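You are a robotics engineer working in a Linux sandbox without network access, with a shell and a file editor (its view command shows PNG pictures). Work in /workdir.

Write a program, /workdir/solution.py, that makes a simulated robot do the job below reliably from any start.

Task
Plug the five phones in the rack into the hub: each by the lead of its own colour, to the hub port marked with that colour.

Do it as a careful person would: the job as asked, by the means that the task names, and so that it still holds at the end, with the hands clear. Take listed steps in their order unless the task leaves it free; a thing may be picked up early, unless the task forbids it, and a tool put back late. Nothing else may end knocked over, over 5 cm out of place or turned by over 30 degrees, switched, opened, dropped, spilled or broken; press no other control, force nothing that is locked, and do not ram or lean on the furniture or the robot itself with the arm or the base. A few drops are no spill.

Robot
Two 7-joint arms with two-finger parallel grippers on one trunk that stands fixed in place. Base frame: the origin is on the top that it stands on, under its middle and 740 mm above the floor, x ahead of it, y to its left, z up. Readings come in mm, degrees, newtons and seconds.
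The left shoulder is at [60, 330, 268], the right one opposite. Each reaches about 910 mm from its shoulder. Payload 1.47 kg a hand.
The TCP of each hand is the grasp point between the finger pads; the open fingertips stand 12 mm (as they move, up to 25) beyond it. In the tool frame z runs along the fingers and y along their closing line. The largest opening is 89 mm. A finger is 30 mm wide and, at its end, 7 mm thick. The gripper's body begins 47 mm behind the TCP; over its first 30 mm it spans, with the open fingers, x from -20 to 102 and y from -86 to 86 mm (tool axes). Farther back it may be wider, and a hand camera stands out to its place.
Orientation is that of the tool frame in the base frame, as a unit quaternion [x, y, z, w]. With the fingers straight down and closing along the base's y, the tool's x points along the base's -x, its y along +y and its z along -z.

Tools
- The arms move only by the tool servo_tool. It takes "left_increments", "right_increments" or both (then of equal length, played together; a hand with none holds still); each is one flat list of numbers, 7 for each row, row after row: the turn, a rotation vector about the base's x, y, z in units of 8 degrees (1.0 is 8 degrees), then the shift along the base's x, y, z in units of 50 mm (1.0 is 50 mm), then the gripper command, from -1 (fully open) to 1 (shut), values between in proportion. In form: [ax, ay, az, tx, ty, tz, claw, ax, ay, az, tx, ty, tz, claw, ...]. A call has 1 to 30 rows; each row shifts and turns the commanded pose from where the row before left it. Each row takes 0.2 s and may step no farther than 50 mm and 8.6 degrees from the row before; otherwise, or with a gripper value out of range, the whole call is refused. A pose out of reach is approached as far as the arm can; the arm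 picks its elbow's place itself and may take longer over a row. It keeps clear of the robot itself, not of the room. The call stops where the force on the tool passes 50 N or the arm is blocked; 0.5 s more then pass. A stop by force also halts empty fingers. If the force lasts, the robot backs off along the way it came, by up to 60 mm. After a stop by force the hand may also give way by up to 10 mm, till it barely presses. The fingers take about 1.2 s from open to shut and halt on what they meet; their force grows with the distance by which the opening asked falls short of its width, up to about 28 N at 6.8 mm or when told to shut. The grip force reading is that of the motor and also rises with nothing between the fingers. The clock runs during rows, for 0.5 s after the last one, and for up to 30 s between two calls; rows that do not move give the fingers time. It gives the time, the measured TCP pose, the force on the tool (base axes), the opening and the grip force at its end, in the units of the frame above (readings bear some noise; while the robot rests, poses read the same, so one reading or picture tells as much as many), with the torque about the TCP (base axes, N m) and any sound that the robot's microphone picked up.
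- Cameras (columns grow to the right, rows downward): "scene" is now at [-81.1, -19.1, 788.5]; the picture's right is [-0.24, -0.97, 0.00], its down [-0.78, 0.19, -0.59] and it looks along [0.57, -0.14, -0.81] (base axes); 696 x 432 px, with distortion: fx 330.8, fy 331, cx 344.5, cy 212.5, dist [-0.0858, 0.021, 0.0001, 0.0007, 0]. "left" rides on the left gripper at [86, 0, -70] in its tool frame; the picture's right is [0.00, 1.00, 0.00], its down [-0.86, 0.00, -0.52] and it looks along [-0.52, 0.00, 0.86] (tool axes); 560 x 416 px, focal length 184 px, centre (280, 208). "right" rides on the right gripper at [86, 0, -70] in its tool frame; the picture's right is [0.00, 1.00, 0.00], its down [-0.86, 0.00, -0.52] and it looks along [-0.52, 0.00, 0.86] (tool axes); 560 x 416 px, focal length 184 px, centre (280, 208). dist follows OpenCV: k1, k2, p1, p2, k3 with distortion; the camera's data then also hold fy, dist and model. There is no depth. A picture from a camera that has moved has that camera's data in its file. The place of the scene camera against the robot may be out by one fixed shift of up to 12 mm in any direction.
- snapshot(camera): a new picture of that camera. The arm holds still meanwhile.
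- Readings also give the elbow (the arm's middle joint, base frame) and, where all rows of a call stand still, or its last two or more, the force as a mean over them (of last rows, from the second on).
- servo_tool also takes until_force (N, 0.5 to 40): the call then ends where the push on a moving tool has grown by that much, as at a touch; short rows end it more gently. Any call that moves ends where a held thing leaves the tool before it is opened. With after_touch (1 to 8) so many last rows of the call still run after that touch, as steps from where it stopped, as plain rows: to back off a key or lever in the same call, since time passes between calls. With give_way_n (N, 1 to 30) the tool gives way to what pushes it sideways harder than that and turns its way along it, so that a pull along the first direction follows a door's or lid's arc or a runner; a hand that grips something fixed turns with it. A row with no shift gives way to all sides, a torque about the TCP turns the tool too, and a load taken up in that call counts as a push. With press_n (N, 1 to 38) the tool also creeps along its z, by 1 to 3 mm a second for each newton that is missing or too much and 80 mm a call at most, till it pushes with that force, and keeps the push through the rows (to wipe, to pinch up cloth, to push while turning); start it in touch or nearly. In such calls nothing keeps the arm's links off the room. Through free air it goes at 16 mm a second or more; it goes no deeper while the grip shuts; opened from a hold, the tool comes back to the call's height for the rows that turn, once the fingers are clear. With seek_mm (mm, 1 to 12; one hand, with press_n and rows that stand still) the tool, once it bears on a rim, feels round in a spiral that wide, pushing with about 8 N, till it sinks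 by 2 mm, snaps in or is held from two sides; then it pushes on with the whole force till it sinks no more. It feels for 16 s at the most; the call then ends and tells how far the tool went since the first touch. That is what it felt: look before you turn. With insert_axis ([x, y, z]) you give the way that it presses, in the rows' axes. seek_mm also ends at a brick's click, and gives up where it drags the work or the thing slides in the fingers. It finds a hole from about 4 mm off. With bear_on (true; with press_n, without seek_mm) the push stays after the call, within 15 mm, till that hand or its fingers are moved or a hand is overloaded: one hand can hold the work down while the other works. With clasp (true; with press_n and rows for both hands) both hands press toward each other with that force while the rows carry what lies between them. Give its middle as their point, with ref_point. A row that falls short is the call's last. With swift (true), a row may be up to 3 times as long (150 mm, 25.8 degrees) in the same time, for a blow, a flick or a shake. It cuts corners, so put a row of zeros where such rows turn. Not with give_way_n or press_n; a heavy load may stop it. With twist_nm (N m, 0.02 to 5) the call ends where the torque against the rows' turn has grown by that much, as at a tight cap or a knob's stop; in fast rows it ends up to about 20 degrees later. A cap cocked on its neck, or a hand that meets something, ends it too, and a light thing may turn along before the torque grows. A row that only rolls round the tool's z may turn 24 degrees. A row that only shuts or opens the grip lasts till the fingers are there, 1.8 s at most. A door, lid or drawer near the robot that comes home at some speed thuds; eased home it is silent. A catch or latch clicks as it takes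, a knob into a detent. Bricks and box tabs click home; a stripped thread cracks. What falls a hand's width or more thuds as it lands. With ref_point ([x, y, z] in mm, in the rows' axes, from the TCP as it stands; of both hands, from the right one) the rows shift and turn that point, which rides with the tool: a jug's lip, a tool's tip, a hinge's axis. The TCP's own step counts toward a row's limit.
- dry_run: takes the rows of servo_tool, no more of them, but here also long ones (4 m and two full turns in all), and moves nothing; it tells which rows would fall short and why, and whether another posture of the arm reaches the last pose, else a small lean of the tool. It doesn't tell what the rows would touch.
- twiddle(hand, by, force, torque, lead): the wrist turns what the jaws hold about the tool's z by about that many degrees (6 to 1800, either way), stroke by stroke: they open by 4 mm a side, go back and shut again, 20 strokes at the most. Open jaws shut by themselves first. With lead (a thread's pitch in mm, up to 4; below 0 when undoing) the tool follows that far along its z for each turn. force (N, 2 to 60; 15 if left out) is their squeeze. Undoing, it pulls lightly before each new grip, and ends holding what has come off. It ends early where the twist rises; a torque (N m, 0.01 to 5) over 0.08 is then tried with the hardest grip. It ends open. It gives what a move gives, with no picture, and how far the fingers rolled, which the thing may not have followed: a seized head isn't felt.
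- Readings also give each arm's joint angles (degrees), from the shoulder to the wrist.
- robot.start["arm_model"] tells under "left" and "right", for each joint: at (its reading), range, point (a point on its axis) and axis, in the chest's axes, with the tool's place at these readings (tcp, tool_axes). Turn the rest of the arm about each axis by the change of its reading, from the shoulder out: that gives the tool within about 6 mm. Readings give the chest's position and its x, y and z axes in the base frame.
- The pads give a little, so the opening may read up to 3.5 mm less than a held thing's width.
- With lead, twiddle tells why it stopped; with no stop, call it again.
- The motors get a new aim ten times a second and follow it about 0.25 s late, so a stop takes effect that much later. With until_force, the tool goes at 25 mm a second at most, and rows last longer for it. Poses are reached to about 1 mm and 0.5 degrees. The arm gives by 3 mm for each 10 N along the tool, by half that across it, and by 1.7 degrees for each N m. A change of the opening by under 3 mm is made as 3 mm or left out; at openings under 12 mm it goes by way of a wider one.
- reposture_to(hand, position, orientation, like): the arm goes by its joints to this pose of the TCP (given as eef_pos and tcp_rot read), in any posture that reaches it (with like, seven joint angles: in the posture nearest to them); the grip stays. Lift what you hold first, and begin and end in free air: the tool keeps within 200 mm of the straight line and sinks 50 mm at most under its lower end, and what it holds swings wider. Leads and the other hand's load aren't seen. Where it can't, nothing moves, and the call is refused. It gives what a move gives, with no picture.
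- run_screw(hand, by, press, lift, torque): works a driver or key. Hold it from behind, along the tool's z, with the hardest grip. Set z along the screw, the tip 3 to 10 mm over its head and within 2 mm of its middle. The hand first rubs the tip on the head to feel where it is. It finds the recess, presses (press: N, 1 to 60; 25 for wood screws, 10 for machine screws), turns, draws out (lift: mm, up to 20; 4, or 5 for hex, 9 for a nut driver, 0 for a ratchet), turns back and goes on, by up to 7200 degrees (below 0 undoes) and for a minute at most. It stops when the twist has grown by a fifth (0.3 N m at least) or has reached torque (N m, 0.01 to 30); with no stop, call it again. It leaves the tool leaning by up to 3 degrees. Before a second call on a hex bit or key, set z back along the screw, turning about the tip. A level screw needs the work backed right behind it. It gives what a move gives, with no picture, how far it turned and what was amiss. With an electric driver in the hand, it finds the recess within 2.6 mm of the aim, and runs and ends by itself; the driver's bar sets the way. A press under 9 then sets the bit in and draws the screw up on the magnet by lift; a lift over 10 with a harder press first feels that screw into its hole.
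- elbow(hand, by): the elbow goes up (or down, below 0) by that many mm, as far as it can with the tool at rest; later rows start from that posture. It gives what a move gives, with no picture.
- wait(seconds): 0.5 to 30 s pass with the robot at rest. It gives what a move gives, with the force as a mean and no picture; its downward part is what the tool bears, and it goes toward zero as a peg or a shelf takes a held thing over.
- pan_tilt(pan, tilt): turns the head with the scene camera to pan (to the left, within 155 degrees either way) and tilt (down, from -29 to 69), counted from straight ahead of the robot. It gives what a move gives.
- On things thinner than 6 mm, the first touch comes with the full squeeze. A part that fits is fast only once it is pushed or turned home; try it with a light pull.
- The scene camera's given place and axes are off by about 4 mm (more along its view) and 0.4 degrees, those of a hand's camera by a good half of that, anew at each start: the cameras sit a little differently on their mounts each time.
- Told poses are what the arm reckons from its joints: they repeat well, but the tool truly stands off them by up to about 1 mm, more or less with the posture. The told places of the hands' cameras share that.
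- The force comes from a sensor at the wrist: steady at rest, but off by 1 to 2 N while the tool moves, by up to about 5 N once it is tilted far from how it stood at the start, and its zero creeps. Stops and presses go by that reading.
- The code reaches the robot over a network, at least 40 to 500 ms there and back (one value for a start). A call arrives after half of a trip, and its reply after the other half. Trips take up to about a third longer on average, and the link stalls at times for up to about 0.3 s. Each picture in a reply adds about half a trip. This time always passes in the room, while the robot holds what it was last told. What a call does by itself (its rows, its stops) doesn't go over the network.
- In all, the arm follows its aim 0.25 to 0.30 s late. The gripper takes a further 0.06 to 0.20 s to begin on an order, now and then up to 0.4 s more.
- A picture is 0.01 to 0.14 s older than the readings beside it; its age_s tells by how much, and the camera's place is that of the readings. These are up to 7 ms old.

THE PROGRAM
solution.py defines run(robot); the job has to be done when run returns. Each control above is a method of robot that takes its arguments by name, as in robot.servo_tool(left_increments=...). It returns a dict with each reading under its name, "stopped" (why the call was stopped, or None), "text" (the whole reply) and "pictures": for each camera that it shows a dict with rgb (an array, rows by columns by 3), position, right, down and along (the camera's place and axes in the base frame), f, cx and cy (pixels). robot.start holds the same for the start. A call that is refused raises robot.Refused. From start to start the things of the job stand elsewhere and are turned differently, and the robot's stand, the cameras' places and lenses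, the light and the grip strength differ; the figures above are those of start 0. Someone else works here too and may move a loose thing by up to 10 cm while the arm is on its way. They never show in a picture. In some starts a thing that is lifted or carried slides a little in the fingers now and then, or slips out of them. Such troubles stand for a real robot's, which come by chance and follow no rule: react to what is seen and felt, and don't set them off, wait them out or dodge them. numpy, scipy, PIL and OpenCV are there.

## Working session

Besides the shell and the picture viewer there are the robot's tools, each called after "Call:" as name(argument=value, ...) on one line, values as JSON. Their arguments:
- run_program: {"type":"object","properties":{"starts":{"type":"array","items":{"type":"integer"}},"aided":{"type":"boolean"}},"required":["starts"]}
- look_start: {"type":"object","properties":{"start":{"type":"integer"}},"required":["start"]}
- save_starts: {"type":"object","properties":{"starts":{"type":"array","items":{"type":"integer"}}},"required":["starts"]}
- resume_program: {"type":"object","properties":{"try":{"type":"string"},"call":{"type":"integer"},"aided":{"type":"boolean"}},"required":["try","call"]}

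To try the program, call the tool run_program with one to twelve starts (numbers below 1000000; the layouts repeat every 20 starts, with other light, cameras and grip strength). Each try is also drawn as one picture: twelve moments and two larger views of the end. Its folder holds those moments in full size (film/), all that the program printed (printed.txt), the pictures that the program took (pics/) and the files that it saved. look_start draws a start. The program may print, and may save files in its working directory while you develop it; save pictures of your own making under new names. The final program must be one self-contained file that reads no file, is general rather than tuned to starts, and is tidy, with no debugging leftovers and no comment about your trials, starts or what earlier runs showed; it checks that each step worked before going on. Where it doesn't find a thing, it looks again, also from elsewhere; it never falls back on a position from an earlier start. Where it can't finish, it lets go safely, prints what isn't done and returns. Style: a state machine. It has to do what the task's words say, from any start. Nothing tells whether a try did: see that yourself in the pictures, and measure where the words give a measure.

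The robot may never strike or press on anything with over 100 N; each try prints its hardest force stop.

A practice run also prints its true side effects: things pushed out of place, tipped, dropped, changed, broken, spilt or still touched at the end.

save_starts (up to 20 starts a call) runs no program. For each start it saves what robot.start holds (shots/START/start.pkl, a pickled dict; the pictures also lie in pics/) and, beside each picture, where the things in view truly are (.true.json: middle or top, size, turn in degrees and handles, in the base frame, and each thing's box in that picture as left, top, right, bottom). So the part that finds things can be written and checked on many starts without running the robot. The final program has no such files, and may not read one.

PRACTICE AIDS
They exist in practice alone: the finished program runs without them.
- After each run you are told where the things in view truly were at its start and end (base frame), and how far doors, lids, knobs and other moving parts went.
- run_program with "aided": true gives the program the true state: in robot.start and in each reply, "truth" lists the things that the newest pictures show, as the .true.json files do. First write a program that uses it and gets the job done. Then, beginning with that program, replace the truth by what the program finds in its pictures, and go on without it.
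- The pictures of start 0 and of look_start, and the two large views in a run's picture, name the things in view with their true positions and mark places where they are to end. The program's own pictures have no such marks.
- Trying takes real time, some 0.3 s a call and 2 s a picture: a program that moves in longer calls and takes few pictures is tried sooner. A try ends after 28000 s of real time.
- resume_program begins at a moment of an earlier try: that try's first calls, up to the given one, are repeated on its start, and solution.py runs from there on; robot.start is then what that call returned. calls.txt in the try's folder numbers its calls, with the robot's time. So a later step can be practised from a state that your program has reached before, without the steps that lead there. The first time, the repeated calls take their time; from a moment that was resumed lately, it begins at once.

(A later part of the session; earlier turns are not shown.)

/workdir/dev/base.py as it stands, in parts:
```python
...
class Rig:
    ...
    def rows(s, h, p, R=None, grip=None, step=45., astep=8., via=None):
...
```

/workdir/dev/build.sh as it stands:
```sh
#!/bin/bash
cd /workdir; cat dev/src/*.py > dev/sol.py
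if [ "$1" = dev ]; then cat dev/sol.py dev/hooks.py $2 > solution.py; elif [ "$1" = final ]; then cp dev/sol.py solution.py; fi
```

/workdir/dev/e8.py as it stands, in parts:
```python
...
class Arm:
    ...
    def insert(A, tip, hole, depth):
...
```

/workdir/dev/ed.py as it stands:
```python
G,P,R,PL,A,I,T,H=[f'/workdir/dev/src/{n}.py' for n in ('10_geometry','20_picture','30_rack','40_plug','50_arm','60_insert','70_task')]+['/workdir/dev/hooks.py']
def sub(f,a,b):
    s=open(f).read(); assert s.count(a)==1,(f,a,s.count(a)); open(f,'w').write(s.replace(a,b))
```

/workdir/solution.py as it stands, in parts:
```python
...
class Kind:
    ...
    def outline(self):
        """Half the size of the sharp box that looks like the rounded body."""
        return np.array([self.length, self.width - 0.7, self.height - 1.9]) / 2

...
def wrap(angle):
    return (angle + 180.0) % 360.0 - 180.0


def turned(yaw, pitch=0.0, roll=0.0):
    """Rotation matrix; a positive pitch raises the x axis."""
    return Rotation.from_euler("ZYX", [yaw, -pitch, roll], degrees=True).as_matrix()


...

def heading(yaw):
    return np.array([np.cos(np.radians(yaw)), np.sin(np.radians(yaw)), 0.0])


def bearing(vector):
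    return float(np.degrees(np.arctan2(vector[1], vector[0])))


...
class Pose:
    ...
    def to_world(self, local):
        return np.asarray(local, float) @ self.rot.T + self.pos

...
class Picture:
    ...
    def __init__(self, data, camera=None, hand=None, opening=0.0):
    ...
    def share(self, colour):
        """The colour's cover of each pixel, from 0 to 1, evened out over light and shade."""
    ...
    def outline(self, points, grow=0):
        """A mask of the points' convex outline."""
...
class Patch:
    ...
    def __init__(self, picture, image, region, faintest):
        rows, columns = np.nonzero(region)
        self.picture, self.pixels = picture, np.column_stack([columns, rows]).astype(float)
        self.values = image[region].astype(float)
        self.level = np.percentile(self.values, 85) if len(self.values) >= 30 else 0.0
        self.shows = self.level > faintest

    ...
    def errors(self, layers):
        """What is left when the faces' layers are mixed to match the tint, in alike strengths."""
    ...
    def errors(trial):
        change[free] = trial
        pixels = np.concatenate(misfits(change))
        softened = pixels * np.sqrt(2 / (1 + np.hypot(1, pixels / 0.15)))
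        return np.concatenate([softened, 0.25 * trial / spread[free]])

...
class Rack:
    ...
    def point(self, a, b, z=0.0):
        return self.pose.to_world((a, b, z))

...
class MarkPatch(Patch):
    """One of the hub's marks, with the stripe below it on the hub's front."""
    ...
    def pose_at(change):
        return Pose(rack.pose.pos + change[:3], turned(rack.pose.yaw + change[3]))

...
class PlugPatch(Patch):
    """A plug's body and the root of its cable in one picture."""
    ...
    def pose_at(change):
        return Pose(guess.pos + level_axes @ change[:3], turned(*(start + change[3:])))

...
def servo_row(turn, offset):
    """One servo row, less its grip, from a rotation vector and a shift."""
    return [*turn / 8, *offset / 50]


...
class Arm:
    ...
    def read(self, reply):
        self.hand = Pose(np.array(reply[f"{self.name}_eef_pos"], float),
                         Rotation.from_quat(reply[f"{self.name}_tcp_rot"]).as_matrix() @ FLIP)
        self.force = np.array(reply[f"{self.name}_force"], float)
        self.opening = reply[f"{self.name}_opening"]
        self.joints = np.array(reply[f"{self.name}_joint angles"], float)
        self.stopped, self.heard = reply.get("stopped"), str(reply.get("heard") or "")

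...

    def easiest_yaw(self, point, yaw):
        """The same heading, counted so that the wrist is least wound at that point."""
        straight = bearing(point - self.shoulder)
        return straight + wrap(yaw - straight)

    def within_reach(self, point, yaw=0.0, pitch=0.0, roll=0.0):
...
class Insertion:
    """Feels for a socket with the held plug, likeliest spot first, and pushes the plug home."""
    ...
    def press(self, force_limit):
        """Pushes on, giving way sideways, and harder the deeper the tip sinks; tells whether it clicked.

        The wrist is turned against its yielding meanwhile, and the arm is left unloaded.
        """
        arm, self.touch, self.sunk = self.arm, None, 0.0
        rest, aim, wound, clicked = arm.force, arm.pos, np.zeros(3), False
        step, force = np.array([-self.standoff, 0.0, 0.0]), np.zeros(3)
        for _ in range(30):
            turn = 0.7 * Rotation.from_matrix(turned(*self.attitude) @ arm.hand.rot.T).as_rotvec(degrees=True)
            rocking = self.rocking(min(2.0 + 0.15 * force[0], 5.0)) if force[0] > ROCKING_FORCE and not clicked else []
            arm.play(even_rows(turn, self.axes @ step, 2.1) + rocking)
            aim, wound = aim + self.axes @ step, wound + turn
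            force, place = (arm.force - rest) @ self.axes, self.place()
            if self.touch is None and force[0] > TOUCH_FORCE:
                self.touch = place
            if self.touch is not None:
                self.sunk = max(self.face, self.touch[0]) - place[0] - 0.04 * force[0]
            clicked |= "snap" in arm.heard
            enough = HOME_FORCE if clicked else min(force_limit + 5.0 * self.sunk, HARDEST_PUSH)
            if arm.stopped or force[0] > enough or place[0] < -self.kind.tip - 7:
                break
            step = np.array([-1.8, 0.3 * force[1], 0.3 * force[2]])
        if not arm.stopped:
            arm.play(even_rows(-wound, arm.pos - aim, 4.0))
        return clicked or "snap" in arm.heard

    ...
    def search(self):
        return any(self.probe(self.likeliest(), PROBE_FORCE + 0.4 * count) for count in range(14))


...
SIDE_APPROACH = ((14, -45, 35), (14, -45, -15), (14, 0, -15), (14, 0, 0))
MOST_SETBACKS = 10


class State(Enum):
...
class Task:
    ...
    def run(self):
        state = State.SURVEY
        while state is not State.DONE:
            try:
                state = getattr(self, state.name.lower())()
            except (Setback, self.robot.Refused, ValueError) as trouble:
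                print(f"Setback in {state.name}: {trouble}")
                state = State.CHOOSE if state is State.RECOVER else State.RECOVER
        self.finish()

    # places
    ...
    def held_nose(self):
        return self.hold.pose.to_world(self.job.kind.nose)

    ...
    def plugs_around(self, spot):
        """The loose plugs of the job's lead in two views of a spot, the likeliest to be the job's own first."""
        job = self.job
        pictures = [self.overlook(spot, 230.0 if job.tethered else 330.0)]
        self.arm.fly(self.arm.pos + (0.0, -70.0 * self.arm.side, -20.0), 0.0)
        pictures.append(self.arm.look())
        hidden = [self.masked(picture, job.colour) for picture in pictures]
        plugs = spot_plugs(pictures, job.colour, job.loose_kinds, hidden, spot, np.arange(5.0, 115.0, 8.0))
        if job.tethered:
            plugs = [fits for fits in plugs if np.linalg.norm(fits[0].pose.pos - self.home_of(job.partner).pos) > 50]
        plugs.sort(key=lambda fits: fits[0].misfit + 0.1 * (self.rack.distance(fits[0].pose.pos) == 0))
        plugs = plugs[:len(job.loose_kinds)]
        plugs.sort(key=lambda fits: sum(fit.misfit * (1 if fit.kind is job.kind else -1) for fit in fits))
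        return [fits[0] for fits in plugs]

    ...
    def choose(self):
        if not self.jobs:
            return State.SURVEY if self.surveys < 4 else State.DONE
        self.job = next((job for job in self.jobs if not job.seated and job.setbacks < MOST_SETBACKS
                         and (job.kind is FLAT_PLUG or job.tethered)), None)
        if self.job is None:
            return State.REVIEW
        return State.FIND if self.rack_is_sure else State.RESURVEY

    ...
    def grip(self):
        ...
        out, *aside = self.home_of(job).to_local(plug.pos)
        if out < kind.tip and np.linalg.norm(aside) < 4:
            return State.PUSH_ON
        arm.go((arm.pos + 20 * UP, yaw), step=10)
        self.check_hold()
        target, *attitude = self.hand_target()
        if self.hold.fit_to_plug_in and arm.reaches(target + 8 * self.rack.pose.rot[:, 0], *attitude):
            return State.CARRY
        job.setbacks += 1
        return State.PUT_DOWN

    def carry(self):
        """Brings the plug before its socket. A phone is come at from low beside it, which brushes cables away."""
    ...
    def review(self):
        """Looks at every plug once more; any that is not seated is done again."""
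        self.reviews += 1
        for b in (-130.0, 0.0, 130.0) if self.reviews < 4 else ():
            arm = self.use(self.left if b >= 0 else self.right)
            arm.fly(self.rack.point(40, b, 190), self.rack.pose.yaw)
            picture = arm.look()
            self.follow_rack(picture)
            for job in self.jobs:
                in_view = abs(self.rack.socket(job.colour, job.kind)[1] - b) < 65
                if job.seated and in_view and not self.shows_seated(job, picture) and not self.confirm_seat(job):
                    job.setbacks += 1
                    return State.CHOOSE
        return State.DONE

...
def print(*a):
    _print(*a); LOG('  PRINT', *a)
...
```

```bash
cd /workdir; python - <<'E'
import sys; sys.path.insert(0,'dev')
from ed import *
sub(A,'''    def easiest_yaw(self, point, yaw):
        """The same heading, counted so that the wrist is least wound at that point."""
        straight = bearing(point - self.shoulder)
        return straight + wrap(yaw - straight)
''','''    def easiest_yaw(self, point, yaw, bias):
        """The same heading, counted so that the wrist's winding at that point is nearest to the bias."""
        middle = bearing(point - self.shoulder) + bias
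        return middle + wrap(yaw - middle)
''')
sub(T,'''        if job.tethered:
            usual = self.rack.pose.yaw - 100 * job.side
            yaw = usual + wrap(plug.pose.yaw - usual)
        else:
            yaw = arm.easiest_yaw(plug.pose.pos, plug.pose.yaw)
''','''        yaw = arm.easiest_yaw(plug.pose.pos, plug.pose.yaw, -25.0 * job.side if job.tethered else 0.0)
''')
sub(T,'''        """Looks at every plug once more; any that is not seated is done again."""
        self.reviews += 1
        for b in (-130.0, 0.0, 130.0) if self.reviews < 4 else ():
''','''        """Looks at every plug once more; those that are not seated are done again."""
        self.reviews += 1
        state = State.DONE
        for b in (-130.0, 0.0, 130.0) if self.reviews <= MOST_REVIEWS else ():
''')
sub(T,'''                    job.setbacks += 1
                    return State.CHOOSE
        return State.DONE
''','''                    state = State.CHOOSE
        return state
''')
sub(T,"MOST_SETBACKS = 10\n","MOST_SETBACKS, MOST_SURVEYS, MOST_REVIEWS = 10, 4, 4\n")
sub(T,"if self.surveys < 4 else","if self.surveys < MOST_SURVEYS else")
E
bash dev/build.sh final; python -m pyflakes solution.py 2>&1 | head; python - <<'E'
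import ast,re
src=open('/workdir/solution.py').read()
tree=ast.parse(src)
names=set()
for n in ast.walk(tree):
    if isinstance(n,(ast.FunctionDef,ast.ClassDef)): names.add(n.name)
for n in tree.body:
    if isinstance(n,ast.Assign):
        for t in ast.walk(n.targets[0]):
            if isinstance(t,ast.Name): names.add(t.id)
for n in ast.walk(tree):
    if isinstance(n,ast.Attribute) and isinstance(n.ctx,ast.Store): names.add(n.attr)
print([k for k in sorted(names) if len(re.findall(r'\b'+k+r'\b',src))<2])
print(max(map(len,src.splitlines())), sum(len(l)>120 for l in src.splitlines()), len(src.splitlines()))
print([l for l in src.splitlines() if re.search(r'open\(|truth|pickle|start \d|trial|debug|print\(',l)])
E
grep -h "plug small\|plug flat" runs/036*/log.txt | awk '{print}' | head -0; python - <<'E'
# window check of the new yaw rule on all nominal tethered grips
import glob,re,numpy as np
w=lambda a:(a+180)%360-180
out=[]
for f in glob.glob('/workdir/runs/03[2367]_*/log.txt'):
    L=open(f).read().splitlines()
    ry=None
    for i,l in enumerate(L):
        m=re.search(r'rack \[.*\] \[.*\] (\S+) \[',l)
        if m: ry=float(m[1])
        m=re.search(r'GRIP (\w+) small (\w) \[\s*(\S+)\s+(\S+)',l)
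        if m:
            p=re.search(r'\] \[\s*(-?\d+)',L[i-1])
            if not p: continue
            y=float(p[1]); side=1 if m[1] in('blue','purple') else -1
            b=np.degrees(np.arctan2(float(m[4])-(330 if m[2]=='l' else -330),float(m[3])-60))
            u=ry-100*side; old=u+w(y-u); mid=b-25*side; new=mid+w(y-mid)
            out.append((abs(old-new)>1,f[-20:],m[1],m[2],round(old),round(new),round(b)))
print(len(out),[o for o in out if o[0]])
E
```

```text
python3.13: No module named pyflakes
['__str__', 'carry', 'choose', 'find', 'inspect', 'push', 'push_on', 'put_down', 'recover', 'release', 'resurvey', 'review', 'survey']
126 9 1260
['    def errors(trial):', '        change[free] = trial', '        return np.concatenate([softened, 0.25 * trial / spread[free]])', '                print(f"Setback in {state.name}: {trouble}")', '        print("Not plugged in: " + "; ".join(undone) if undone else "All five phones are plugged into the hub.")']
271 []
```

```bash
cd /workdir; awk 'length>120{print FILENAME": "FNR": "$0}' dev/src/*.py
```

```text
dev/src/20_picture.py: 78:             parts = [[(x, side * y, z) for x in (-15, 15) for y, z in part] for part in (finger, lever) for side in (-1, 1)]
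dev/src/20_picture.py: 129:     change[free] = least_squares(errors, change[free], x_scale=np.sqrt(spread[free]), max_nfev=20, ftol=1e-4, xtol=1e-4).x
dev/src/30_rack.py: 88:         super().__init__(picture, picture.share(colour), picture.outline(pose.to_world(self.top), margin) & ~hidden, 0.5)
dev/src/30_rack.py: 121:             patches += [MarkPatch(picture, colour, pose_at(change), b, margin, mask) for colour, b in rack.ports.items()]
dev/src/40_plug.py: 55:         patches = [PlugPatch(picture, colour, kind, pose_at(change), margin, mask) for picture, mask in zip(pictures, hidden)]
dev/src/50_arm.py: 96:                 rows.append(servo_row(Rotation.from_matrix(following @ rot.T).as_rotvec(degrees=True), (goal - pos) / count))
dev/src/70_task.py: 361:         roll = np.sign(roll) * np.clip(possible - 7, 0, 16) * (job.tethered and abs(roll) < 30 and job.setbacks % 2 == 0)
dev/src/70_task.py: 434:         Insertion(self.arm, self.job.kind, self.held_nose(), self.rack.pose.rot, target, attitude, (1.0, 1.0)).press(18.0)
dev/src/70_task.py: 503:         undone = [str(job) for job in self.jobs if not job.seated] if self.jobs else ["any lead, as the rack was not found"]
```

```bash
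cd /workdir; python - <<'E'
import sys; sys.path.insert(0,'dev')
from ed import *
sub(P,'''            parts = [[(x, side * y, z) for x in (-15, 15) for y, z in part] for part in (finger, lever) for side in (-1, 1)]
''','''            parts = [[(x, side * y, z) for x in (-15, 15) for y, z in part]
                     for part in (finger, lever) for side in (-1, 1)]
''')
sub(P,'''    def errors(trial):
        change[free] = trial
''','''    def errors(values):
        change[free] = values
''')
sub(P,"0.25 * trial / spread[free]","0.25 * values / spread[free]")
sub(P,'''    change[free] = least_squares(errors, change[free], x_scale=np.sqrt(spread[free]), max_nfev=20, ftol=1e-4, xtol=1e-4).x
''','''    best = least_squares(errors, change[free], x_scale=np.sqrt(spread[free]), max_nfev=20, ftol=1e-4, xtol=1e-4)
    change[free] = best.x
''')
sub(R,'''        super().__init__(picture, picture.share(colour), picture.outline(pose.to_world(self.top), margin) & ~hidden, 0.5)
''','''        region = picture.outline(pose.to_world(self.top), margin) & ~hidden
        super().__init__(picture, picture.share(colour), region, 0.5)
''')
sub(R,'''            patches += [MarkPatch(picture, colour, pose_at(change), b, margin, mask) for colour, b in rack.ports.items()]
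''','''            patches += [MarkPatch(picture, colour, pose_at(change), b, margin, mask)
                        for colour, b in rack.ports.items()]
''')
sub(PL,'''        patches = [PlugPatch(picture, colour, kind, pose_at(change), margin, mask) for picture, mask in zip(pictures, hidden)]
''','''        patches = [PlugPatch(picture, colour, kind, pose_at(change), margin, mask)
                   for picture, mask in zip(pictures, hidden)]
''')
sub(A,'''                rows.append(servo_row(Rotation.from_matrix(following @ rot.T).as_rotvec(degrees=True), (goal - pos) / count))
''','''                rows.append(servo_row(turn_between(rot, following), (goal - pos) / count))
''')
sub(I,"Rotation.from_matrix(turned(*self.attitude) @ arm.hand.rot.T).as_rotvec(degrees=True)","turn_between(arm.hand.rot, turned(*self.attitude))")
sub(G,'''def heading(yaw):
''','''def turn_between(first, second):
    """The rotation vector that leads from one attitude to another."""
    return Rotation.from_matrix(second @ first.T).as_rotvec(degrees=True)


def heading(yaw):
''')
sub(T,'''        roll = np.sign(roll) * np.clip(possible - 7, 0, 16) * (job.tethered and abs(roll) < 30 and job.setbacks % 2 == 0)
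''','''        follow_roll = job.tethered and abs(roll) < 30 and job.setbacks % 2 == 0
        roll = np.sign(roll) * np.clip(possible - 7, 0, 16) if follow_roll else 0.0
''')
sub(T,'''        Insertion(self.arm, self.job.kind, self.held_nose(), self.rack.pose.rot, target, attitude, (1.0, 1.0)).press(18.0)
''','''        insertion = Insertion(self.arm, self.job.kind, self.held_nose(), self.rack.pose.rot, target, attitude, (1, 1))
        insertion.press(18.0)
''')
sub(T,'''        undone = [str(job) for job in self.jobs if not job.seated] if self.jobs else ["any lead, as the rack was not found"]
        print("Not plugged in: " + "; ".join(undone) if undone else "All five phones are plugged into the hub.")
''','''        undone = "; ".join(str(job) for job in self.jobs if not job.seated)
        if not self.jobs:
            print("No phone is plugged in: the rack was not found.")
        elif undone:
            print(f"Not plugged in: {undone}.")
        else:
            print("All five phones are plugged into the hub.")
''')
E
bash dev/build.sh final; awk 'length>120{print FILENAME": "FNR": "$0}' dev/src/*.py; python -c "
import solution as s, numpy as np
print(s.turn_between(s.turned(10), s.turned(25)))"; diff -r dev/src_036 dev/src; md5sum solution.py; cp solution.py dev/final_a.py
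```

```text
[ 0.  0. 15.]
diff -r dev/src_036/10_geometry.py dev/src/10_geometry.py
83a84,88
> def turn_between(first, second):
>     """The rotation vector that leads from one attitude to another."""
>     return Rotation.from_matrix(second @ first.T).as_rotvec(degrees=True)
> 
> 
diff -r dev/src_036/20_picture.py dev/src/20_picture.py
78c78,79
<             parts = [[(x, side * y, z) for x in (-15, 15) for y, z in part] for part in (finger, lever) for side in (-1, 1)]
---
>             parts = [[(x, side * y, z) for x in (-15, 15) for y, z in part]
>                      for part in (finger, lever) for side in (-1, 1)]
123,124c124,125
<     def errors(trial):
<         change[free] = trial
---
>     def errors(values):
>         change[free] = values
127c128
<         return np.concatenate([softened, 0.25 * trial / spread[free]])
---
>         return np.concatenate([softened, 0.25 * values / spread[free]])
129c130,131
<     change[free] = least_squares(errors, change[free], x_scale=np.sqrt(spread[free]), max_nfev=20, ftol=1e-4, xtol=1e-4).x
---
>     best = least_squares(errors, change[free], x_scale=np.sqrt(spread[free]), max_nfev=20, ftol=1e-4, xtol=1e-4)
>     change[free] = best.x
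diff -r dev/src_036/30_rack.py dev/src/30_rack.py
88c88,89
<         super().__init__(picture, picture.share(colour), picture.outline(pose.to_world(self.top), margin) & ~hidden, 0.5)
---
>         region = picture.outline(pose.to_world(self.top), margin) & ~hidden
>         super().__init__(picture, picture.share(colour), region, 0.5)
121c122,123
<             patches += [MarkPatch(picture, colour, pose_at(change), b, margin, mask) for colour, b in rack.ports.items()]
---
>             patches += [MarkPatch(picture, colour, pose_at(change), b, margin, mask)
>                         for colour, b in rack.ports.items()]
diff -r dev/src_036/40_plug.py dev/src/40_plug.py
55c55,56
<         patches = [PlugPatch(picture, colour, kind, pose_at(change), margin, mask) for picture, mask in zip(pictures, hidden)]
---
>         patches = [PlugPatch(picture, colour, kind, pose_at(change), margin, mask)
>                    for picture, mask in zip(pictures, hidden)]
diff -r dev/src_036/50_arm.py dev/src/50_arm.py
56,59c56,59
<     def easiest_yaw(self, point, yaw):
<         """The same heading, counted so that the wrist is least wound at that point."""
<         straight = bearing(point - self.shoulder)
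<         return straight + wrap(yaw - straight)
---
>     def easiest_yaw(self, point, yaw, bias):
>         """The same heading, counted so that the wrist's winding at that point is nearest to the bias."""
>         middle = bearing(point - self.shoulder) + bias
>         return middle + wrap(yaw - middle)
96c96
<                 rows.append(servo_row(Rotation.from_matrix(following @ rot.T).as_rotvec(degrees=True), (goal - pos) / count))
---
>                 rows.append(servo_row(turn_between(rot, following), (goal - pos) / count))
diff -r dev/src_036/60_insert.py dev/src/60_insert.py
3c3
< TOUCH_FORCE, ROCKING_FORCE, PROBE_FORCE, HOME_FORCE, HARDEST_PUSH = 2.5, 6.0, 11.0, 13.0, 30.0
---
> TOUCH_FORCE, ROCKING_FORCE, PROBE_FORCE, HOME_FORCE, HARDEST_PUSH = 2.5, 6.0, 11.0, 14.5, 30.0
40c40
<             turn = 0.7 * Rotation.from_matrix(turned(*self.attitude) @ arm.hand.rot.T).as_rotvec(degrees=True)
---
>             turn = 0.7 * turn_between(arm.hand.rot, turned(*self.attitude))
diff -r dev/src_036/70_task.py dev/src/70_task.py
6c6
< MOST_SETBACKS = 10
---
> MOST_SETBACKS, MOST_SURVEYS, MOST_REVIEWS = 10, 4, 4
75c75
<             except (Setback, self.robot.Refused) as trouble:
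---
>             except (Setback, self.robot.Refused, ValueError) as trouble:
221,225c221
<         if job.tethered:
<             usual = self.rack.pose.yaw - 100 * job.side
<             yaw = usual + wrap(plug.pose.yaw - usual)
<         else:
<             yaw = arm.easiest_yaw(plug.pose.pos, plug.pose.yaw)
---
>         yaw = arm.easiest_yaw(plug.pose.pos, plug.pose.yaw, -25.0 * job.side if job.tethered else 0.0)
321c317
<             return State.SURVEY if self.surveys < 4 else State.DONE
---
>             return State.SURVEY if self.surveys < MOST_SURVEYS else State.DONE
365c361,362
<         roll = np.sign(roll) * np.clip(possible - 7, 0, 16) * (job.tethered and abs(roll) < 30 and job.setbacks % 2 == 0)
---
>         follow_roll = job.tethered and abs(roll) < 30 and job.setbacks % 2 == 0
>         roll = np.sign(roll) * np.clip(possible - 7, 0, 16) if follow_roll else 0.0
438c435,436
<         Insertion(self.arm, self.job.kind, self.held_nose(), self.rack.pose.rot, target, attitude, (1.0, 1.0)).press(18.0)
---
>         insertion = Insertion(self.arm, self.job.kind, self.held_nose(), self.rack.pose.rot, target, attitude, (1, 1))
>         insertion.press(18.0)
477d474
<         self.arm.pause(0.5)
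480a478
>         self.arm.pause(0.5)
490c488
<         """Looks at every plug once more; any that is not seated is done again."""
---
>         """Looks at every plug once more; those that are not seated are done again."""
492c490,491
<         for b in (-130.0, 0.0, 130.0) if self.reviews < 4 else ():
---
>         state = State.DONE
>         for b in (-130.0, 0.0, 130.0) if self.reviews <= MOST_REVIEWS else ():
500,502c499,500
<                     job.setbacks += 1
<                     return State.CHOOSE
<         return State.DONE
---
>                     state = State.CHOOSE
>         return state
507,508c505,511
<         undone = [str(job) for job in self.jobs if not job.seated] if self.jobs else ["any lead, as the rack was not found"]
<         print("Not plugged in: " + "; ".join(undone) if undone else "All five phones are plugged into the hub.")
---
>         undone = "; ".join(str(job) for job in self.jobs if not job.seated)
>         if not self.jobs:
>             print("No phone is plugged in: the rack was not found.")
>         elif undone:
>             print(f"Not plugged in: {undone}.")
>         else:
>             print("All five phones are plugged into the hub.")
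0a47917a0e3ebce804ce9984d87fa5e6  solution.py
```

Call:
run_program(starts=[204,205,206,207,208,209,210,211,213,214,218,219])

```text
start 204: the program ran to its end; ended at 789 s after 471 calls; force stops 0; side effects: none; picture: runs/038_start204/film.png
truly, at the start (base frame, mm): green lead middle [439.0, -352.0, 7.0]; green flat plug middle [296.0, -355.0, 9.0], turned 91.0 degrees; green small plug middle [580.0, -348.0, 9.0], turned -89.0 degrees; red lead middle [426.0, -314.0, 7.0]; red flat plug middle [570.0, -310.0, 9.0], turned -89.0 degrees; red small plug middle [285.0, -317.0, 9.0], turned 91.0 degrees; purple lead middle [436.0, -276.0, 7.0]; purple flat plug middle [293.0, -279.0, 9.0], turned 91.0 degrees; purple small plug middle [577.0, -272.0, 9.0], turned -89.0 degrees; blue lead middle [422.0, -238.0, 7.0]; blue flat plug middle [566.0, -234.0, 9.0], turned -89.0 degrees; blue small plug middle [281.0, -241.0, 9.0], turned 91.0 degrees; yellow lead middle [432.0, -200.0, 7.0]; yellow flat plug middle [288.0, -203.0, 9.0], turned 91.0 degrees; yellow small plug middle [573.0, -196.0, 9.0], turned -89.0 degrees; flashing hub middle [376.0, 128.0, 86.0], turned 105.0 degrees
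truly, at the end (base frame, mm): green lead middle [495.0, 235.0, 43.0]; green flat plug middle [389.0, 239.0, 88.0], turned 107.0 degrees; green small plug middle [494.0, 159.0, 49.0], turned 108.0 degrees; red lead middle [537.0, 72.0, 55.0]; red flat plug middle [429.0, 87.0, 88.0], turned 105.0 degrees; red small plug middle [539.0, -12.0, 49.0], turned 105.0 degrees; purple lead middle [489.0, 257.0, 56.0]; purple flat plug middle [402.0, 188.0, 88.0], turned 104.0 degrees; purple small plug middle [448.0, 329.0, 49.0], turned 105.0 degrees; blue lead middle [514.0, 185.0, 50.0]; blue flat plug middle [416.0, 137.0, 88.0], turned 102.0 degrees; blue small plug middle [471.0, 244.0, 49.0], turned 104.0 degrees; yellow lead middle [530.0, 96.0, 43.0]; yellow flat plug middle [442.0, 37.0, 88.0], turned 106.0 degrees; yellow small plug middle [516.0, 73.0, 49.0], turned 105.0 degrees; cased phone middle [367.0, 307.0, 49.0], turned 105.0 degrees
All five phones are plugged into the hub.

start 205: the program ran to its end; ended at 697 s after 482 calls; force stops 0; side effects: none; picture: runs/038_start205/film.png
truly, at the start (base frame, mm): green lead middle [501.0, -424.0, 7.0]; green flat plug middle [357.0, -421.0, 9.0], turned 89.0 degrees; green small plug middle [642.0, -428.0, 9.0], turned -91.0 degrees; red lead middle [490.0, -386.0, 7.0]; red flat plug middle [633.0, -389.0, 9.0], turned -91.0 degrees; red small plug middle [349.0, -382.0, 9.0], turned 89.0 degrees; purple lead middle [502.0, -348.0, 7.0]; purple flat plug middle [358.0, -345.0, 9.0], turned 89.0 degrees; purple small plug middle [643.0, -352.0, 9.0], turned -91.0 degrees; blue lead middle [490.0, -310.0, 7.0]; blue flat plug middle [633.0, -313.0, 9.0], turned -91.0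 degrees; blue small plug middle [348.0, -306.0, 9.0], turned 89.0 degrees; yellow lead middle [501.0, -272.0, 7.0]; yellow flat plug middle [357.0, -269.0, 9.0], turned 89.0 degrees; yellow small plug middle [642.0, -276.0, 9.0], turned -91.0 degrees; flashing hub middle [401.0, 82.0, 86.0], turned 80.0 degrees
truly, at the end (base frame, mm): green lead middle [555.0, 129.0, 44.0]; green flat plug middle [460.0, 178.0, 88.0], turned 82.0 degrees; green small plug middle [522.0, 61.0, 49.0], turned 81.0 degrees; red lead middle [525.0, -37.0, 56.0]; red flat plug middle [433.0, 24.0, 88.0], turned 80.0 degrees; red small plug middle [491.0, -113.0, 49.0], turned 80.0 degrees; purple lead middle [559.0, 151.0, 56.0]; purple flat plug middle [451.0, 126.0, 88.0], turned 79.0 degrees; purple small plug middle [553.0, 234.0, 49.0], turned 81.0 degrees; blue lead middle [548.0, 76.0, 45.0]; blue flat plug middle [442.0, 75.0, 88.0], turned 78.0 degrees; blue small plug middle [537.0, 148.0, 49.0], turned 79.0 degrees; yellow lead middle [528.0, -11.0, 45.0]; yellow flat plug middle [424.0, -27.0, 88.0], turned 81.0 degrees; yellow small plug middle [506.0, -26.0, 49.0], turned 80.0 degrees; blue staff t-shirt middle [127.0, 552.0, 44.0], its own corners (two of the hem, then the upper outer ends) [[135.0, 458.0, 3.0], [108.0, 562.0, 2.0], [256.0, 471.0, 12.0], [68.0, 483.0, 1.0]], the middle of its top edge [159.0, 662.0, 4.0], 12% lying open
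All five phones are plugged into the hub.

start 206: the program ran to its end; ended at 717 s after 479 calls; force stops 0; side effects: none; picture: runs/038_start206/film.png
truly, at the start (base frame, mm): green lead middle [468.0, -418.0, 7.0]; green flat plug middle [325.0, -409.0, 9.0], turned 87.0 degrees; green small plug middle [610.0, -427.0, 9.0], turned -94.0 degrees; red lead middle [459.0, -379.0, 7.0]; red flat plug middle [602.0, -388.0, 9.0], turned -94.0 degrees; red small plug middle [318.0, -371.0, 9.0], turned 86.0 degrees; purple lead middle [473.0, -342.0, 7.0]; purple flat plug middle [329.0, -333.0, 9.0], turned 87.0 degrees; purple small plug middle [613.0, -351.0, 9.0], turned -94.0 degrees; blue lead middle [462.0, -303.0, 7.0]; blue flat plug middle [605.0, -312.0, 9.0], turned -94.0 degrees; blue small plug middle [321.0, -295.0, 9.0], turned 86.0 degrees; yellow lead middle [474.0, -266.0, 7.0]; yellow flat plug middle [331.0, -257.0, 9.0], turned 87.0 degrees; yellow small plug middle [615.0, -275.0, 9.0], turned -94.0 degrees; flashing hub middle [365.0, 60.0, 86.0], turned 88.0 degrees
truly, at the end (base frame, mm): green lead middle [509.0, 129.0, 44.0]; green flat plug middle [409.0, 163.0, 88.0], turned 89.0 degrees; green small plug middle [487.0, 57.0, 49.0], turned 89.0 degrees; red lead middle [504.0, -39.0, 56.0]; red flat plug middle [404.0, 7.0, 88.0], turned 89.0 degrees; red small plug middle [482.0, -119.0, 49.0], turned 89.0 degrees; purple lead middle [510.0, 152.0, 56.0]; purple flat plug middle [407.0, 111.0, 88.0], turned 88.0 degrees; purple small plug middle [492.0, 233.0, 49.0], turned 89.0 degrees; blue lead middle [510.0, 75.0, 46.0]; blue flat plug middle [406.0, 58.0, 88.0], turned 86.0 degrees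; blue small plug middle [489.0, 145.0, 49.0], turned 88.0 degrees; yellow lead middle [505.0, -14.0, 45.0]; yellow flat plug middle [403.0, -45.0, 88.0], turned 90.0 degrees; yellow small plug middle [484.0, -32.0, 49.0], turned 88.0 degrees; blue staff t-shirt middle [127.0, 552.0, 44.0], its own corners (two of the hem, then the upper outer ends) [[135.0, 458.0, 3.0], [108.0, 562.0, 2.0], [256.0, 471.0, 12.0], [68.0, 483.0, 1.0]], the middle of its top edge [159.0, 662.0, 4.0], 12% lying open
All five phones are plugged into the hub.

start 207: the program ran to its end; ended at 710 s after 483 calls; force stops 0; side effects: none; picture: runs/038_start207/film.png
truly, at the start (base frame, mm): green lead middle [464.0, -453.0, 7.0]; green flat plug middle [321.0, -449.0, 9.0], turned 88.0 degrees; green small plug middle [606.0, -457.0, 9.0], turned -92.0 degrees; red lead middle [454.0, -414.0, 7.0]; red flat plug middle [597.0, -419.0, 9.0], turned -92.0 degrees; red small plug middle [312.0, -410.0, 9.0], turned 88.0 degrees; purple lead middle [466.0, -377.0, 7.0]; purple flat plug middle [322.0, -373.0, 9.0], turned 88.0 degrees; purple small plug middle [607.0, -381.0, 9.0], turned -92.0 degrees; blue lead middle [454.0, -338.0, 7.0]; blue flat plug middle [597.0, -343.0, 9.0], turned -92.0 degrees; blue small plug middle [313.0, -334.0, 9.0], turned 88.0 degrees; yellow lead middle [465.0, -301.0, 7.0]; yellow flat plug middle [322.0, -297.0, 9.0], turned 88.0 degrees; yellow small plug middle [606.0, -305.0, 9.0], turned -92.0 degrees; flashing hub middle [357.0, 27.0, 86.0], turned 88.0 degrees
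truly, at the end (base frame, mm): green lead middle [502.0, 94.0, 44.0]; green flat plug middle [402.0, 130.0, 88.0], turned 89.0 degrees; green small plug middle [480.0, 23.0, 49.0], turned 90.0 degrees; red lead middle [496.0, -71.0, 55.0]; red flat plug middle [397.0, -26.0, 88.0], turned 89.0 degrees; red small plug middle [474.0, -153.0, 49.0], turned 88.0 degrees; purple lead middle [504.0, 117.0, 55.0]; purple flat plug middle [400.0, 77.0, 88.0], turned 87.0 degrees; purple small plug middle [485.0, 199.0, 49.0], turned 88.0 degrees; blue lead middle [504.0, 40.0, 45.0]; blue flat plug middle [399.0, 25.0, 88.0], turned 85.0 degrees; blue small plug middle [483.0, 110.0, 49.0], turned 86.0 degrees; yellow lead middle [495.0, -43.0, 51.0]; yellow flat plug middle [395.0, -78.0, 88.0], turned 89.0 degrees; yellow small plug middle [477.0, -65.0, 49.0], turned 88.0 degrees; blue staff t-shirt middle [77.0, 502.0, 44.0], its own corners (two of the hem, then the upper outer ends) [[85.0, 408.0, 3.0], [58.0, 512.0, 2.0], [206.0, 421.0, 12.0], [18.0, 433.0, 1.0]], the middle of its top edge [109.0, 612.0, 4.0], 12% lying open
All five phones are plugged into the hub.

start 208: the program ran to its end; ended at 708 s after 488 calls; force stops 0; side effects: none; picture: runs/038_start208/film.png
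truly, at the start (base frame, mm): green lead middle [507.0, -421.0, 7.0]; green flat plug middle [364.0, -418.0, 9.0], turned 89.0 degrees; green small plug middle [649.0, -424.0, 9.0], turned -91.0 degrees; red lead middle [496.0, -382.0, 7.0]; red flat plug middle [640.0, -385.0, 9.0], turned -91.0 degrees; red small plug middle [355.0, -380.0, 9.0], turned 89.0 degrees; purple lead middle [508.0, -345.0, 7.0]; purple flat plug middle [364.0, -342.0, 9.0], turned 89.0 degrees; purple small plug middle [649.0, -348.0, 9.0], turned -91.0 degrees; blue lead middle [496.0, -306.0, 7.0]; blue flat plug middle [639.0, -309.0, 9.0], turned -91.0 degrees; blue small plug middle [354.0, -304.0, 9.0], turned 89.0 degrees; yellow lead middle [506.0, -269.0, 7.0]; yellow flat plug middle [363.0, -266.0, 9.0], turned 89.0 degrees; yellow small plug middle [648.0, -271.0, 9.0], turned -91.0 degrees; flashing hub middle [404.0, 90.0, 86.0], turned 88.0 degrees
truly, at the end (base frame, mm): green lead middle [549.0, 157.0, 44.0]; green flat plug middle [448.0, 192.0, 88.0], turned 89.0 degrees; green small plug middle [526.0, 86.0, 49.0], turned 90.0 degrees; red lead middle [544.0, -10.0, 56.0]; red flat plug middle [444.0, 36.0, 88.0], turned 89.0 degrees; purple lead middle [549.0, 180.0, 56.0]; purple flat plug middle [446.0, 140.0, 88.0], turned 87.0 degrees; purple small plug middle [531.0, 262.0, 49.0], turned 89.0 degrees; blue lead middle [549.0, 103.0, 45.0]; blue flat plug middle [445.0, 88.0, 88.0], turned 87.0 degrees; blue small plug middle [529.0, 173.0, 49.0], turned 86.0 degrees; yellow lead middle [543.0, 15.0, 45.0]; yellow flat plug middle [441.0, -16.0, 88.0], turned 89.0 degrees; yellow small plug middle [523.0, -2.0, 49.0], turned 88.0 degrees; blue staff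 t-shirt middle [127.0, 552.0, 44.0], its own corners (two of the hem, then the upper outer ends) [[135.0, 458.0, 3.0], [108.0, 562.0, 2.0], [256.0, 471.0, 12.0], [68.0, 483.0, 1.0]], the middle of its top edge [159.0, 662.0, 4.0], 12% lying open; cased phone middle [447.0, 264.0, 49.0], turned 88.0 degrees
All five phones are plugged into the hub.

start 209: the program ran to its end; ended at 860 s after 491 calls; force stops 0; side effects: none; picture: runs/038_start209/film.png
truly, at the start (base frame, mm): green lead middle [461.0, -372.0, 7.0]; green flat plug middle [318.0, -364.0, 9.0], turned 87.0 degrees; green small plug middle [602.0, -379.0, 9.0], turned -93.0 degrees; red lead middle [451.0, -333.0, 7.0]; red flat plug middle [595.0, -341.0, 9.0], turned -93.0 degrees; red small plug middle [310.0, -326.0, 9.0], turned 87.0 degrees; purple lead middle [464.0, -296.0, 7.0]; purple flat plug middle [321.0, -288.0, 9.0], turned 87.0 degrees; purple small plug middle [605.0, -303.0, 9.0], turned -93.0 degrees; blue lead middle [453.0, -257.0, 7.0]; blue flat plug middle [597.0, -265.0, 9.0], turned -93.0 degrees; blue small plug middle [312.0, -250.0, 9.0], turned 87.0 degrees; yellow lead middle [465.0, -220.0, 7.0]; yellow flat plug middle [322.0, -212.0, 9.0], turned 87.0 degrees; yellow small plug middle [606.0, -227.0, 9.0], turned -93.0 degrees; cased phone middle [379.0, -60.0, 49.0], turned 80.0 degrees
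truly, at the end (base frame, mm): green lead middle [522.0, 168.0, 44.0]; green flat plug middle [427.0, 216.0, 88.0], turned 82.0 degrees; green small plug middle [490.0, 100.0, 49.0], turned 82.0 degrees; red lead middle [493.0, 2.0, 55.0]; red flat plug middle [401.0, 62.0, 88.0], turned 82.0 degrees; red small plug middle [460.0, -75.0, 49.0], turned 80.0 degrees; purple lead middle [526.0, 190.0, 56.0]; purple flat plug middle [418.0, 164.0, 88.0], turned 79.0 degrees; purple small plug middle [519.0, 273.0, 49.0], turned 81.0 degrees; blue lead middle [516.0, 114.0, 45.0]; blue flat plug middle [410.0, 113.0, 88.0], turned 78.0 degrees; blue small plug middle [504.0, 186.0, 49.0], turned 79.0 degrees; yellow lead middle [497.0, 28.0, 44.0]; yellow flat plug middle [392.0, 11.0, 88.0], turned 82.0 degrees; yellow small plug middle [475.0, 13.0, 49.0], turned 80.0 degrees; cased phone middle [436.0, 287.0, 49.0], turned 80.0 degrees
All five phones are plugged into the hub.

start 210: the program ran to its end; ended at 739 s after 484 calls; force stops 0; side effects: none; picture: runs/038_start210/film.png
truly, at the start (base frame, mm): green lead middle [513.0, -352.0, 7.0]; green flat plug middle [370.0, -354.0, 9.0], turned 91.0 degrees; green small plug middle [655.0, -349.0, 9.0], turned -89.0 degrees; red lead middle [501.0, -314.0, 7.0]; red flat plug middle [644.0, -311.0, 9.0], turned -89.0 degrees; red small plug middle [359.0, -316.0, 9.0], turned 91.0 degrees; purple lead middle [511.0, -276.0, 7.0]; purple flat plug middle [368.0, -278.0, 9.0], turned 91.0 degrees; purple small plug middle [652.0, -273.0, 9.0], turned -89.0 degrees; blue lead middle [498.0, -238.0, 7.0]; blue flat plug middle [641.0, -235.0, 9.0], turned -89.0 degrees; blue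 small plug middle [356.0, -240.0, 9.0], turned 91.0 degrees; yellow lead middle [507.0, -200.0, 7.0]; yellow flat plug middle [363.0, -202.0, 9.0], turned 91.0 degrees; yellow small plug middle [648.0, -197.0, 9.0], turned -89.0 degrees; cased phone middle [395.0, -39.0, 49.0], turned 94.0 degrees
truly, at the end (base frame, mm): green lead middle [480.0, 218.0, 43.0]; green flat plug middle [377.0, 241.0, 88.0], turned 98.0 degrees; green small plug middle [466.0, 143.0, 49.0], turned 98.0 degrees; red lead middle [491.0, 49.0, 55.0]; red flat plug middle [388.0, 85.0, 88.0], turned 94.0 degrees; red small plug middle [477.0, -33.0, 49.0], turned 94.0 degrees; purple lead middle [479.0, 239.0, 56.0]; purple flat plug middle [381.0, 188.0, 88.0], turned 93.0 degrees; purple small plug middle [453.0, 318.0, 49.0], turned 94.0 degrees; blue lead middle [490.0, 165.0, 50.0]; blue flat plug middle [384.0, 136.0, 88.0], turned 92.0 degrees; blue small plug middle [459.0, 230.0, 49.0], turned 94.0 degrees; yellow lead middle [490.0, 74.0, 44.0]; yellow flat plug middle [391.0, 33.0, 88.0], turned 95.0 degrees; yellow small plug middle [472.0, 54.0, 49.0], turned 94.0 degrees; cased phone middle [369.0, 312.0, 49.0], turned 94.0 degrees
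All five phones are plugged into the hub.

start 211: the program ran to its end; ended at 839 s after 485 calls; force stops 0; side effects: none; picture: runs/038_start211/film.png
truly, at the start (base frame, mm): green lead middle [480.0, -412.0, 7.0]; green flat plug middle [337.0, -400.0, 9.0], turned 85.0 degrees; green small plug middle [621.0, -424.0, 9.0], turned -95.0 degrees; red lead middle [471.0, -373.0, 7.0]; red flat plug middle [614.0, -385.0, 9.0], turned -95.0 degrees; red small plug middle [331.0, -362.0, 9.0], turned 85.0 degrees; purple lead middle [486.0, -336.0, 7.0]; purple flat plug middle [342.0, -325.0, 9.0], turned 85.0 degrees; purple small plug middle [626.0, -348.0, 9.0], turned -95.0 degrees; blue lead middle [476.0, -297.0, 7.0]; blue flat plug middle [619.0, -309.0, 9.0], turned -95.0 degrees; blue small plug middle [335.0, -286.0, 9.0], turned 85.0 degrees; yellow lead middle [489.0, -260.0, 7.0]; yellow flat plug middle [346.0, -249.0, 9.0], turned 85.0 degrees; yellow small plug middle [629.0, -272.0, 9.0], turned -95.0 degrees; flashing hub middle [345.0, 58.0, 86.0], turned 102.0 degrees
truly, at the end (base frame, mm): green lead middle [471.0, 158.0, 44.0]; green flat plug middle [365.0, 168.0, 88.0], turned 103.0 degrees; green small plug middle [465.0, 83.0, 49.0], turned 103.0 degrees; red lead middle [504.0, -7.0, 55.0]; red flat plug middle [396.0, 15.0, 88.0], turned 102.0 degrees; red small plug middle [500.0, -90.0, 49.0], turned 102.0 degrees; purple lead middle [467.0, 180.0, 56.0]; purple flat plug middle [375.0, 117.0, 88.0], turned 100.0 degrees; purple small plug middle [430.0, 255.0, 49.0], turned 102.0 degrees; blue lead middle [487.0, 107.0, 51.0]; blue flat plug middle [386.0, 66.0, 88.0], turned 100.0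 degrees; blue small plug middle [448.0, 168.0, 49.0], turned 100.0 degrees; yellow lead middle [498.0, 18.0, 45.0]; yellow flat plug middle [406.0, -36.0, 88.0], turned 102.0 degrees; yellow small plug middle [483.0, -4.0, 49.0], turned 101.0 degrees; blue staff t-shirt middle [127.0, 552.0, 44.0], its own corners (two of the hem, then the upper outer ends) [[135.0, 458.0, 3.0], [108.0, 562.0, 2.0], [256.0, 471.0, 12.0], [68.0, 483.0, 1.0]], the middle of its top edge [159.0, 662.0, 4.0], 12% lying open
All five phones are plugged into the hub.

start 213: the program ran to its end; ended at 746 s after 480 calls; force stops 0; side effects: none; picture: runs/038_start213/film.png
truly, at the start (base frame, mm): green lead middle [430.0, -377.0, 7.0]; green flat plug middle [287.0, -375.0, 9.0], turned 89.0 degrees; green small plug middle [572.0, -379.0, 9.0], turned -91.0 degrees; red lead middle [419.0, -339.0, 7.0]; red flat plug middle [563.0, -341.0, 9.0], turned -91.0 degrees; red small plug middle [278.0, -337.0, 9.0], turned 89.0 degrees; purple lead middle [431.0, -301.0, 7.0]; purple flat plug middle [287.0, -299.0, 9.0], turned 89.0 degrees; purple small plug middle [572.0, -303.0, 9.0], turned -91.0 degrees; blue lead middle [418.0, -263.0, 7.0]; blue flat plug middle [562.0, -265.0, 9.0], turned -91.0 degrees; blue small plug middle [277.0, -261.0, 9.0], turned 89.0 degrees; yellow lead middle [429.0, -225.0, 7.0]; yellow flat plug middle [285.0, -223.0, 9.0], turned 89.0 degrees; yellow small plug middle [570.0, -227.0, 9.0], turned -91.0 degrees; cased phone middle [418.0, -51.0, 49.0], turned 95.0 degrees
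truly, at the end (base frame, mm): green lead middle [500.0, 206.0, 44.0]; green flat plug middle [396.0, 229.0, 88.0], turned 97.0 degrees; green small plug middle [486.0, 132.0, 49.0], turned 97.0 degrees; red lead middle [513.0, 40.0, 55.0]; red flat plug middle [409.0, 73.0, 88.0], turned 95.0 degrees; red small plug middle [500.0, -44.0, 49.0], turned 95.0 degrees; purple lead middle [498.0, 228.0, 56.0]; purple flat plug middle [400.0, 176.0, 88.0], turned 93.0 degrees; purple small plug middle [471.0, 307.0, 49.0], turned 95.0 degrees; blue lead middle [510.0, 153.0, 50.0]; blue flat plug middle [406.0, 124.0, 88.0], turned 91.0 degrees; blue small plug middle [478.0, 219.0, 49.0], turned 94.0 degrees; yellow lead middle [510.0, 68.0, 52.0]; yellow flat plug middle [413.0, 21.0, 88.0], turned 97.0 degrees; yellow small plug middle [493.0, 44.0, 49.0], turned 95.0 degrees; cased phone middle [387.0, 300.0, 49.0], turned 95.0 degrees
All five phones are plugged into the hub.

start 214: the program ran to its end; ended at 840 s after 478 calls; force stops 0; side effects: none; picture: runs/038_start214/film.png
truly, at the start (base frame, mm): green lead middle [435.0, -474.0, 7.0]; green flat plug middle [292.0, -472.0, 9.0], turned 89.0 degrees; green small plug middle [577.0, -477.0, 9.0], turned -91.0 degrees; red lead middle [424.0, -436.0, 7.0]; red flat plug middle [568.0, -439.0, 9.0], turned -91.0 degrees; red small plug middle [283.0, -433.0, 9.0], turned 89.0 degrees; purple lead middle [436.0, -398.0, 7.0]; purple flat plug middle [292.0, -396.0, 9.0], turned 89.0 degrees; purple small plug middle [577.0, -401.0, 9.0], turned -91.0 degrees; blue lead middle [424.0, -360.0, 7.0]; blue flat plug middle [567.0, -362.0, 9.0], turned -91.0 degrees;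 blue small plug middle [282.0, -357.0, 9.0], turned 89.0 degrees; yellow lead middle [434.0, -322.0, 7.0]; yellow flat plug middle [291.0, -320.0, 9.0], turned 89.0 degrees; yellow small plug middle [576.0, -325.0, 9.0], turned -91.0 degrees; flashing hub middle [298.0, 10.0, 86.0], turned 104.0 degrees
truly, at the end (base frame, mm): green lead middle [419.0, 115.0, 43.0]; green flat plug middle [313.0, 121.0, 88.0], turned 105.0 degrees; green small plug middle [417.0, 40.0, 49.0], turned 106.0 degrees; red lead middle [459.0, -49.0, 55.0]; red flat plug middle [350.0, -31.0, 88.0], turned 104.0 degrees; red small plug middle [459.0, -132.0, 49.0], turned 104.0 degrees; purple lead middle [414.0, 137.0, 56.0]; purple flat plug middle [325.0, 70.0, 88.0], turned 103.0 degrees; purple small plug middle [374.0, 210.0, 49.0], turned 105.0 degrees; blue lead middle [434.0, 63.0, 46.0]; blue flat plug middle [338.0, 20.0, 88.0], turned 103.0 degrees; blue small plug middle [395.0, 125.0, 49.0], turned 104.0 degrees; yellow lead middle [452.0, -24.0, 44.0]; yellow flat plug middle [363.0, -81.0, 88.0], turned 105.0 degrees; yellow small plug middle [438.0, -46.0, 49.0], turned 104.0 degrees; lead mat middle [430.0, -398.0, 3.0], turned 89.0 degrees
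All five phones are plugged into the hub.

start 218: the program ran to its end; ended at 846 s after 495 calls; force stops 0; side effects: none; picture: runs/038_start218/film.png
truly, at the start (base frame, mm): green lead middle [497.0, -456.0, 7.0]; green flat plug middle [354.0, -452.0, 9.0], turned 88.0 degrees; green small plug middle [638.0, -460.0, 9.0], turned -92.0 degrees; red lead middle [486.0, -417.0, 7.0]; red flat plug middle [630.0, -422.0, 9.0], turned -92.0 degrees; red small plug middle [345.0, -413.0, 9.0], turned 88.0 degrees; purple lead middle [499.0, -380.0, 7.0]; purple flat plug middle [355.0, -376.0, 9.0], turned 88.0 degrees; purple small plug middle [640.0, -384.0, 9.0], turned -92.0 degrees; blue lead middle [487.0, -341.0, 7.0]; blue flat plug middle [630.0, -346.0, 9.0], turned -92.0 degrees; blue small plug middle [345.0, -337.0, 9.0], turned 88.0 degrees; yellow lead middle [498.0, -304.0, 7.0]; yellow flat plug middle [354.0, -300.0, 9.0], turned 88.0 degrees; yellow small plug middle [639.0, -308.0, 9.0], turned -92.0 degrees; flashing hub middle [363.0, 34.0, 86.0], turned 99.0 degrees
truly, at the end (base frame, mm): green lead middle [494.0, 127.0, 44.0]; green flat plug middle [388.0, 143.0, 88.0], turned 99.0 degrees; green small plug middle [484.0, 52.0, 49.0], turned 101.0 degrees; red lead middle [518.0, -39.0, 55.0]; red flat plug middle [412.0, -11.0, 88.0], turned 99.0 degrees; red small plug middle [510.0, -122.0, 49.0], turned 99.0 degrees; purple lead middle [490.0, 149.0, 56.0]; purple flat plug middle [396.0, 91.0, 88.0], turned 98.0 degrees; purple small plug middle [458.0, 226.0, 49.0], turned 99.0 degrees; blue lead middle [504.0, 74.0, 46.0]; blue flat plug middle [404.0, 39.0, 88.0], turned 97.0 degrees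; blue small plug middle [471.0, 139.0, 49.0], turned 98.0 degrees; yellow lead middle [514.0, -13.0, 45.0]; yellow flat plug middle [419.0, -62.0, 88.0], turned 101.0 degrees; yellow small plug middle [497.0, -35.0, 49.0], turned 99.0 degrees; blue staff t-shirt middle [127.0, 502.0, 44.0], its own corners (two of the hem, then the upper outer ends) [[135.0, 408.0, 3.0], [108.0, 512.0, 2.0], [256.0, 421.0, 12.0], [68.0, 433.0, 1.0]], the middle of its top edge [159.0, 612.0, 4.0], 12% lying open
All five phones are plugged into the hub.

start 219: the program ran to its end; ended at 836 s after 477 calls; force stops 0; side effects: none; picture: runs/038_start219/film.png
truly, at the start (base frame, mm): green lead middle [449.0, -366.0, 7.0]; green flat plug middle [306.0, -378.0, 9.0], turned 95.0 degrees; green small plug middle [590.0, -354.0, 9.0], turned -85.0 degrees; red lead middle [434.0, -329.0, 7.0]; red flat plug middle [577.0, -317.0, 9.0], turned -85.0 degrees; red small plug middle [293.0, -341.0, 9.0], turned 95.0 degrees; purple lead middle [442.0, -290.0, 7.0]; purple flat plug middle [299.0, -302.0, 9.0], turned 95.0 degrees; purple small plug middle [583.0, -278.0, 9.0], turned -85.0 degrees; blue lead middle [426.0, -253.0, 7.0]; blue flat plug middle [569.0, -241.0, 9.0], turned -85.0 degrees; blue small plug middle [285.0, -265.0, 9.0], turned 95.0 degrees; yellow lead middle [433.0, -215.0, 7.0]; yellow flat plug middle [289.0, -227.0, 9.0], turned 95.0 degrees; yellow small plug middle [573.0, -203.0, 9.0], turned -85.0 degrees; cased phone middle [343.0, 14.0, 49.0], turned 88.0 degrees
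truly, at the end (base frame, mm): green lead middle [450.0, 171.0, 44.0]; green flat plug middle [349.0, 206.0, 88.0], turned 89.0 degrees; green small plug middle [427.0, 99.0, 49.0], turned 90.0 degrees; red lead middle [445.0, 3.0, 56.0]; red flat plug middle [345.0, 49.0, 88.0], turned 89.0 degrees; red small plug middle [422.0, -77.0, 49.0], turned 88.0 degrees; purple lead middle [451.0, 194.0, 56.0]; purple flat plug middle [347.0, 153.0, 88.0], turned 88.0 degrees; purple small plug middle [432.0, 275.0, 49.0], turned 89.0 degrees; blue lead middle [451.0, 118.0, 45.0]; blue flat plug middle [346.0, 101.0, 88.0], turned 86.0 degrees; blue small plug middle [430.0, 187.0, 49.0], turned 88.0 degrees; yellow lead middle [444.0, 29.0, 44.0]; yellow flat plug middle [343.0, -3.0, 88.0], turned 89.0 degrees; yellow small plug middle [425.0, 11.0, 49.0], turned 88.0 degrees; cased phone middle [348.0, 278.0, 49.0], turned 88.0 degrees
All five phones are plugged into the hub.
```

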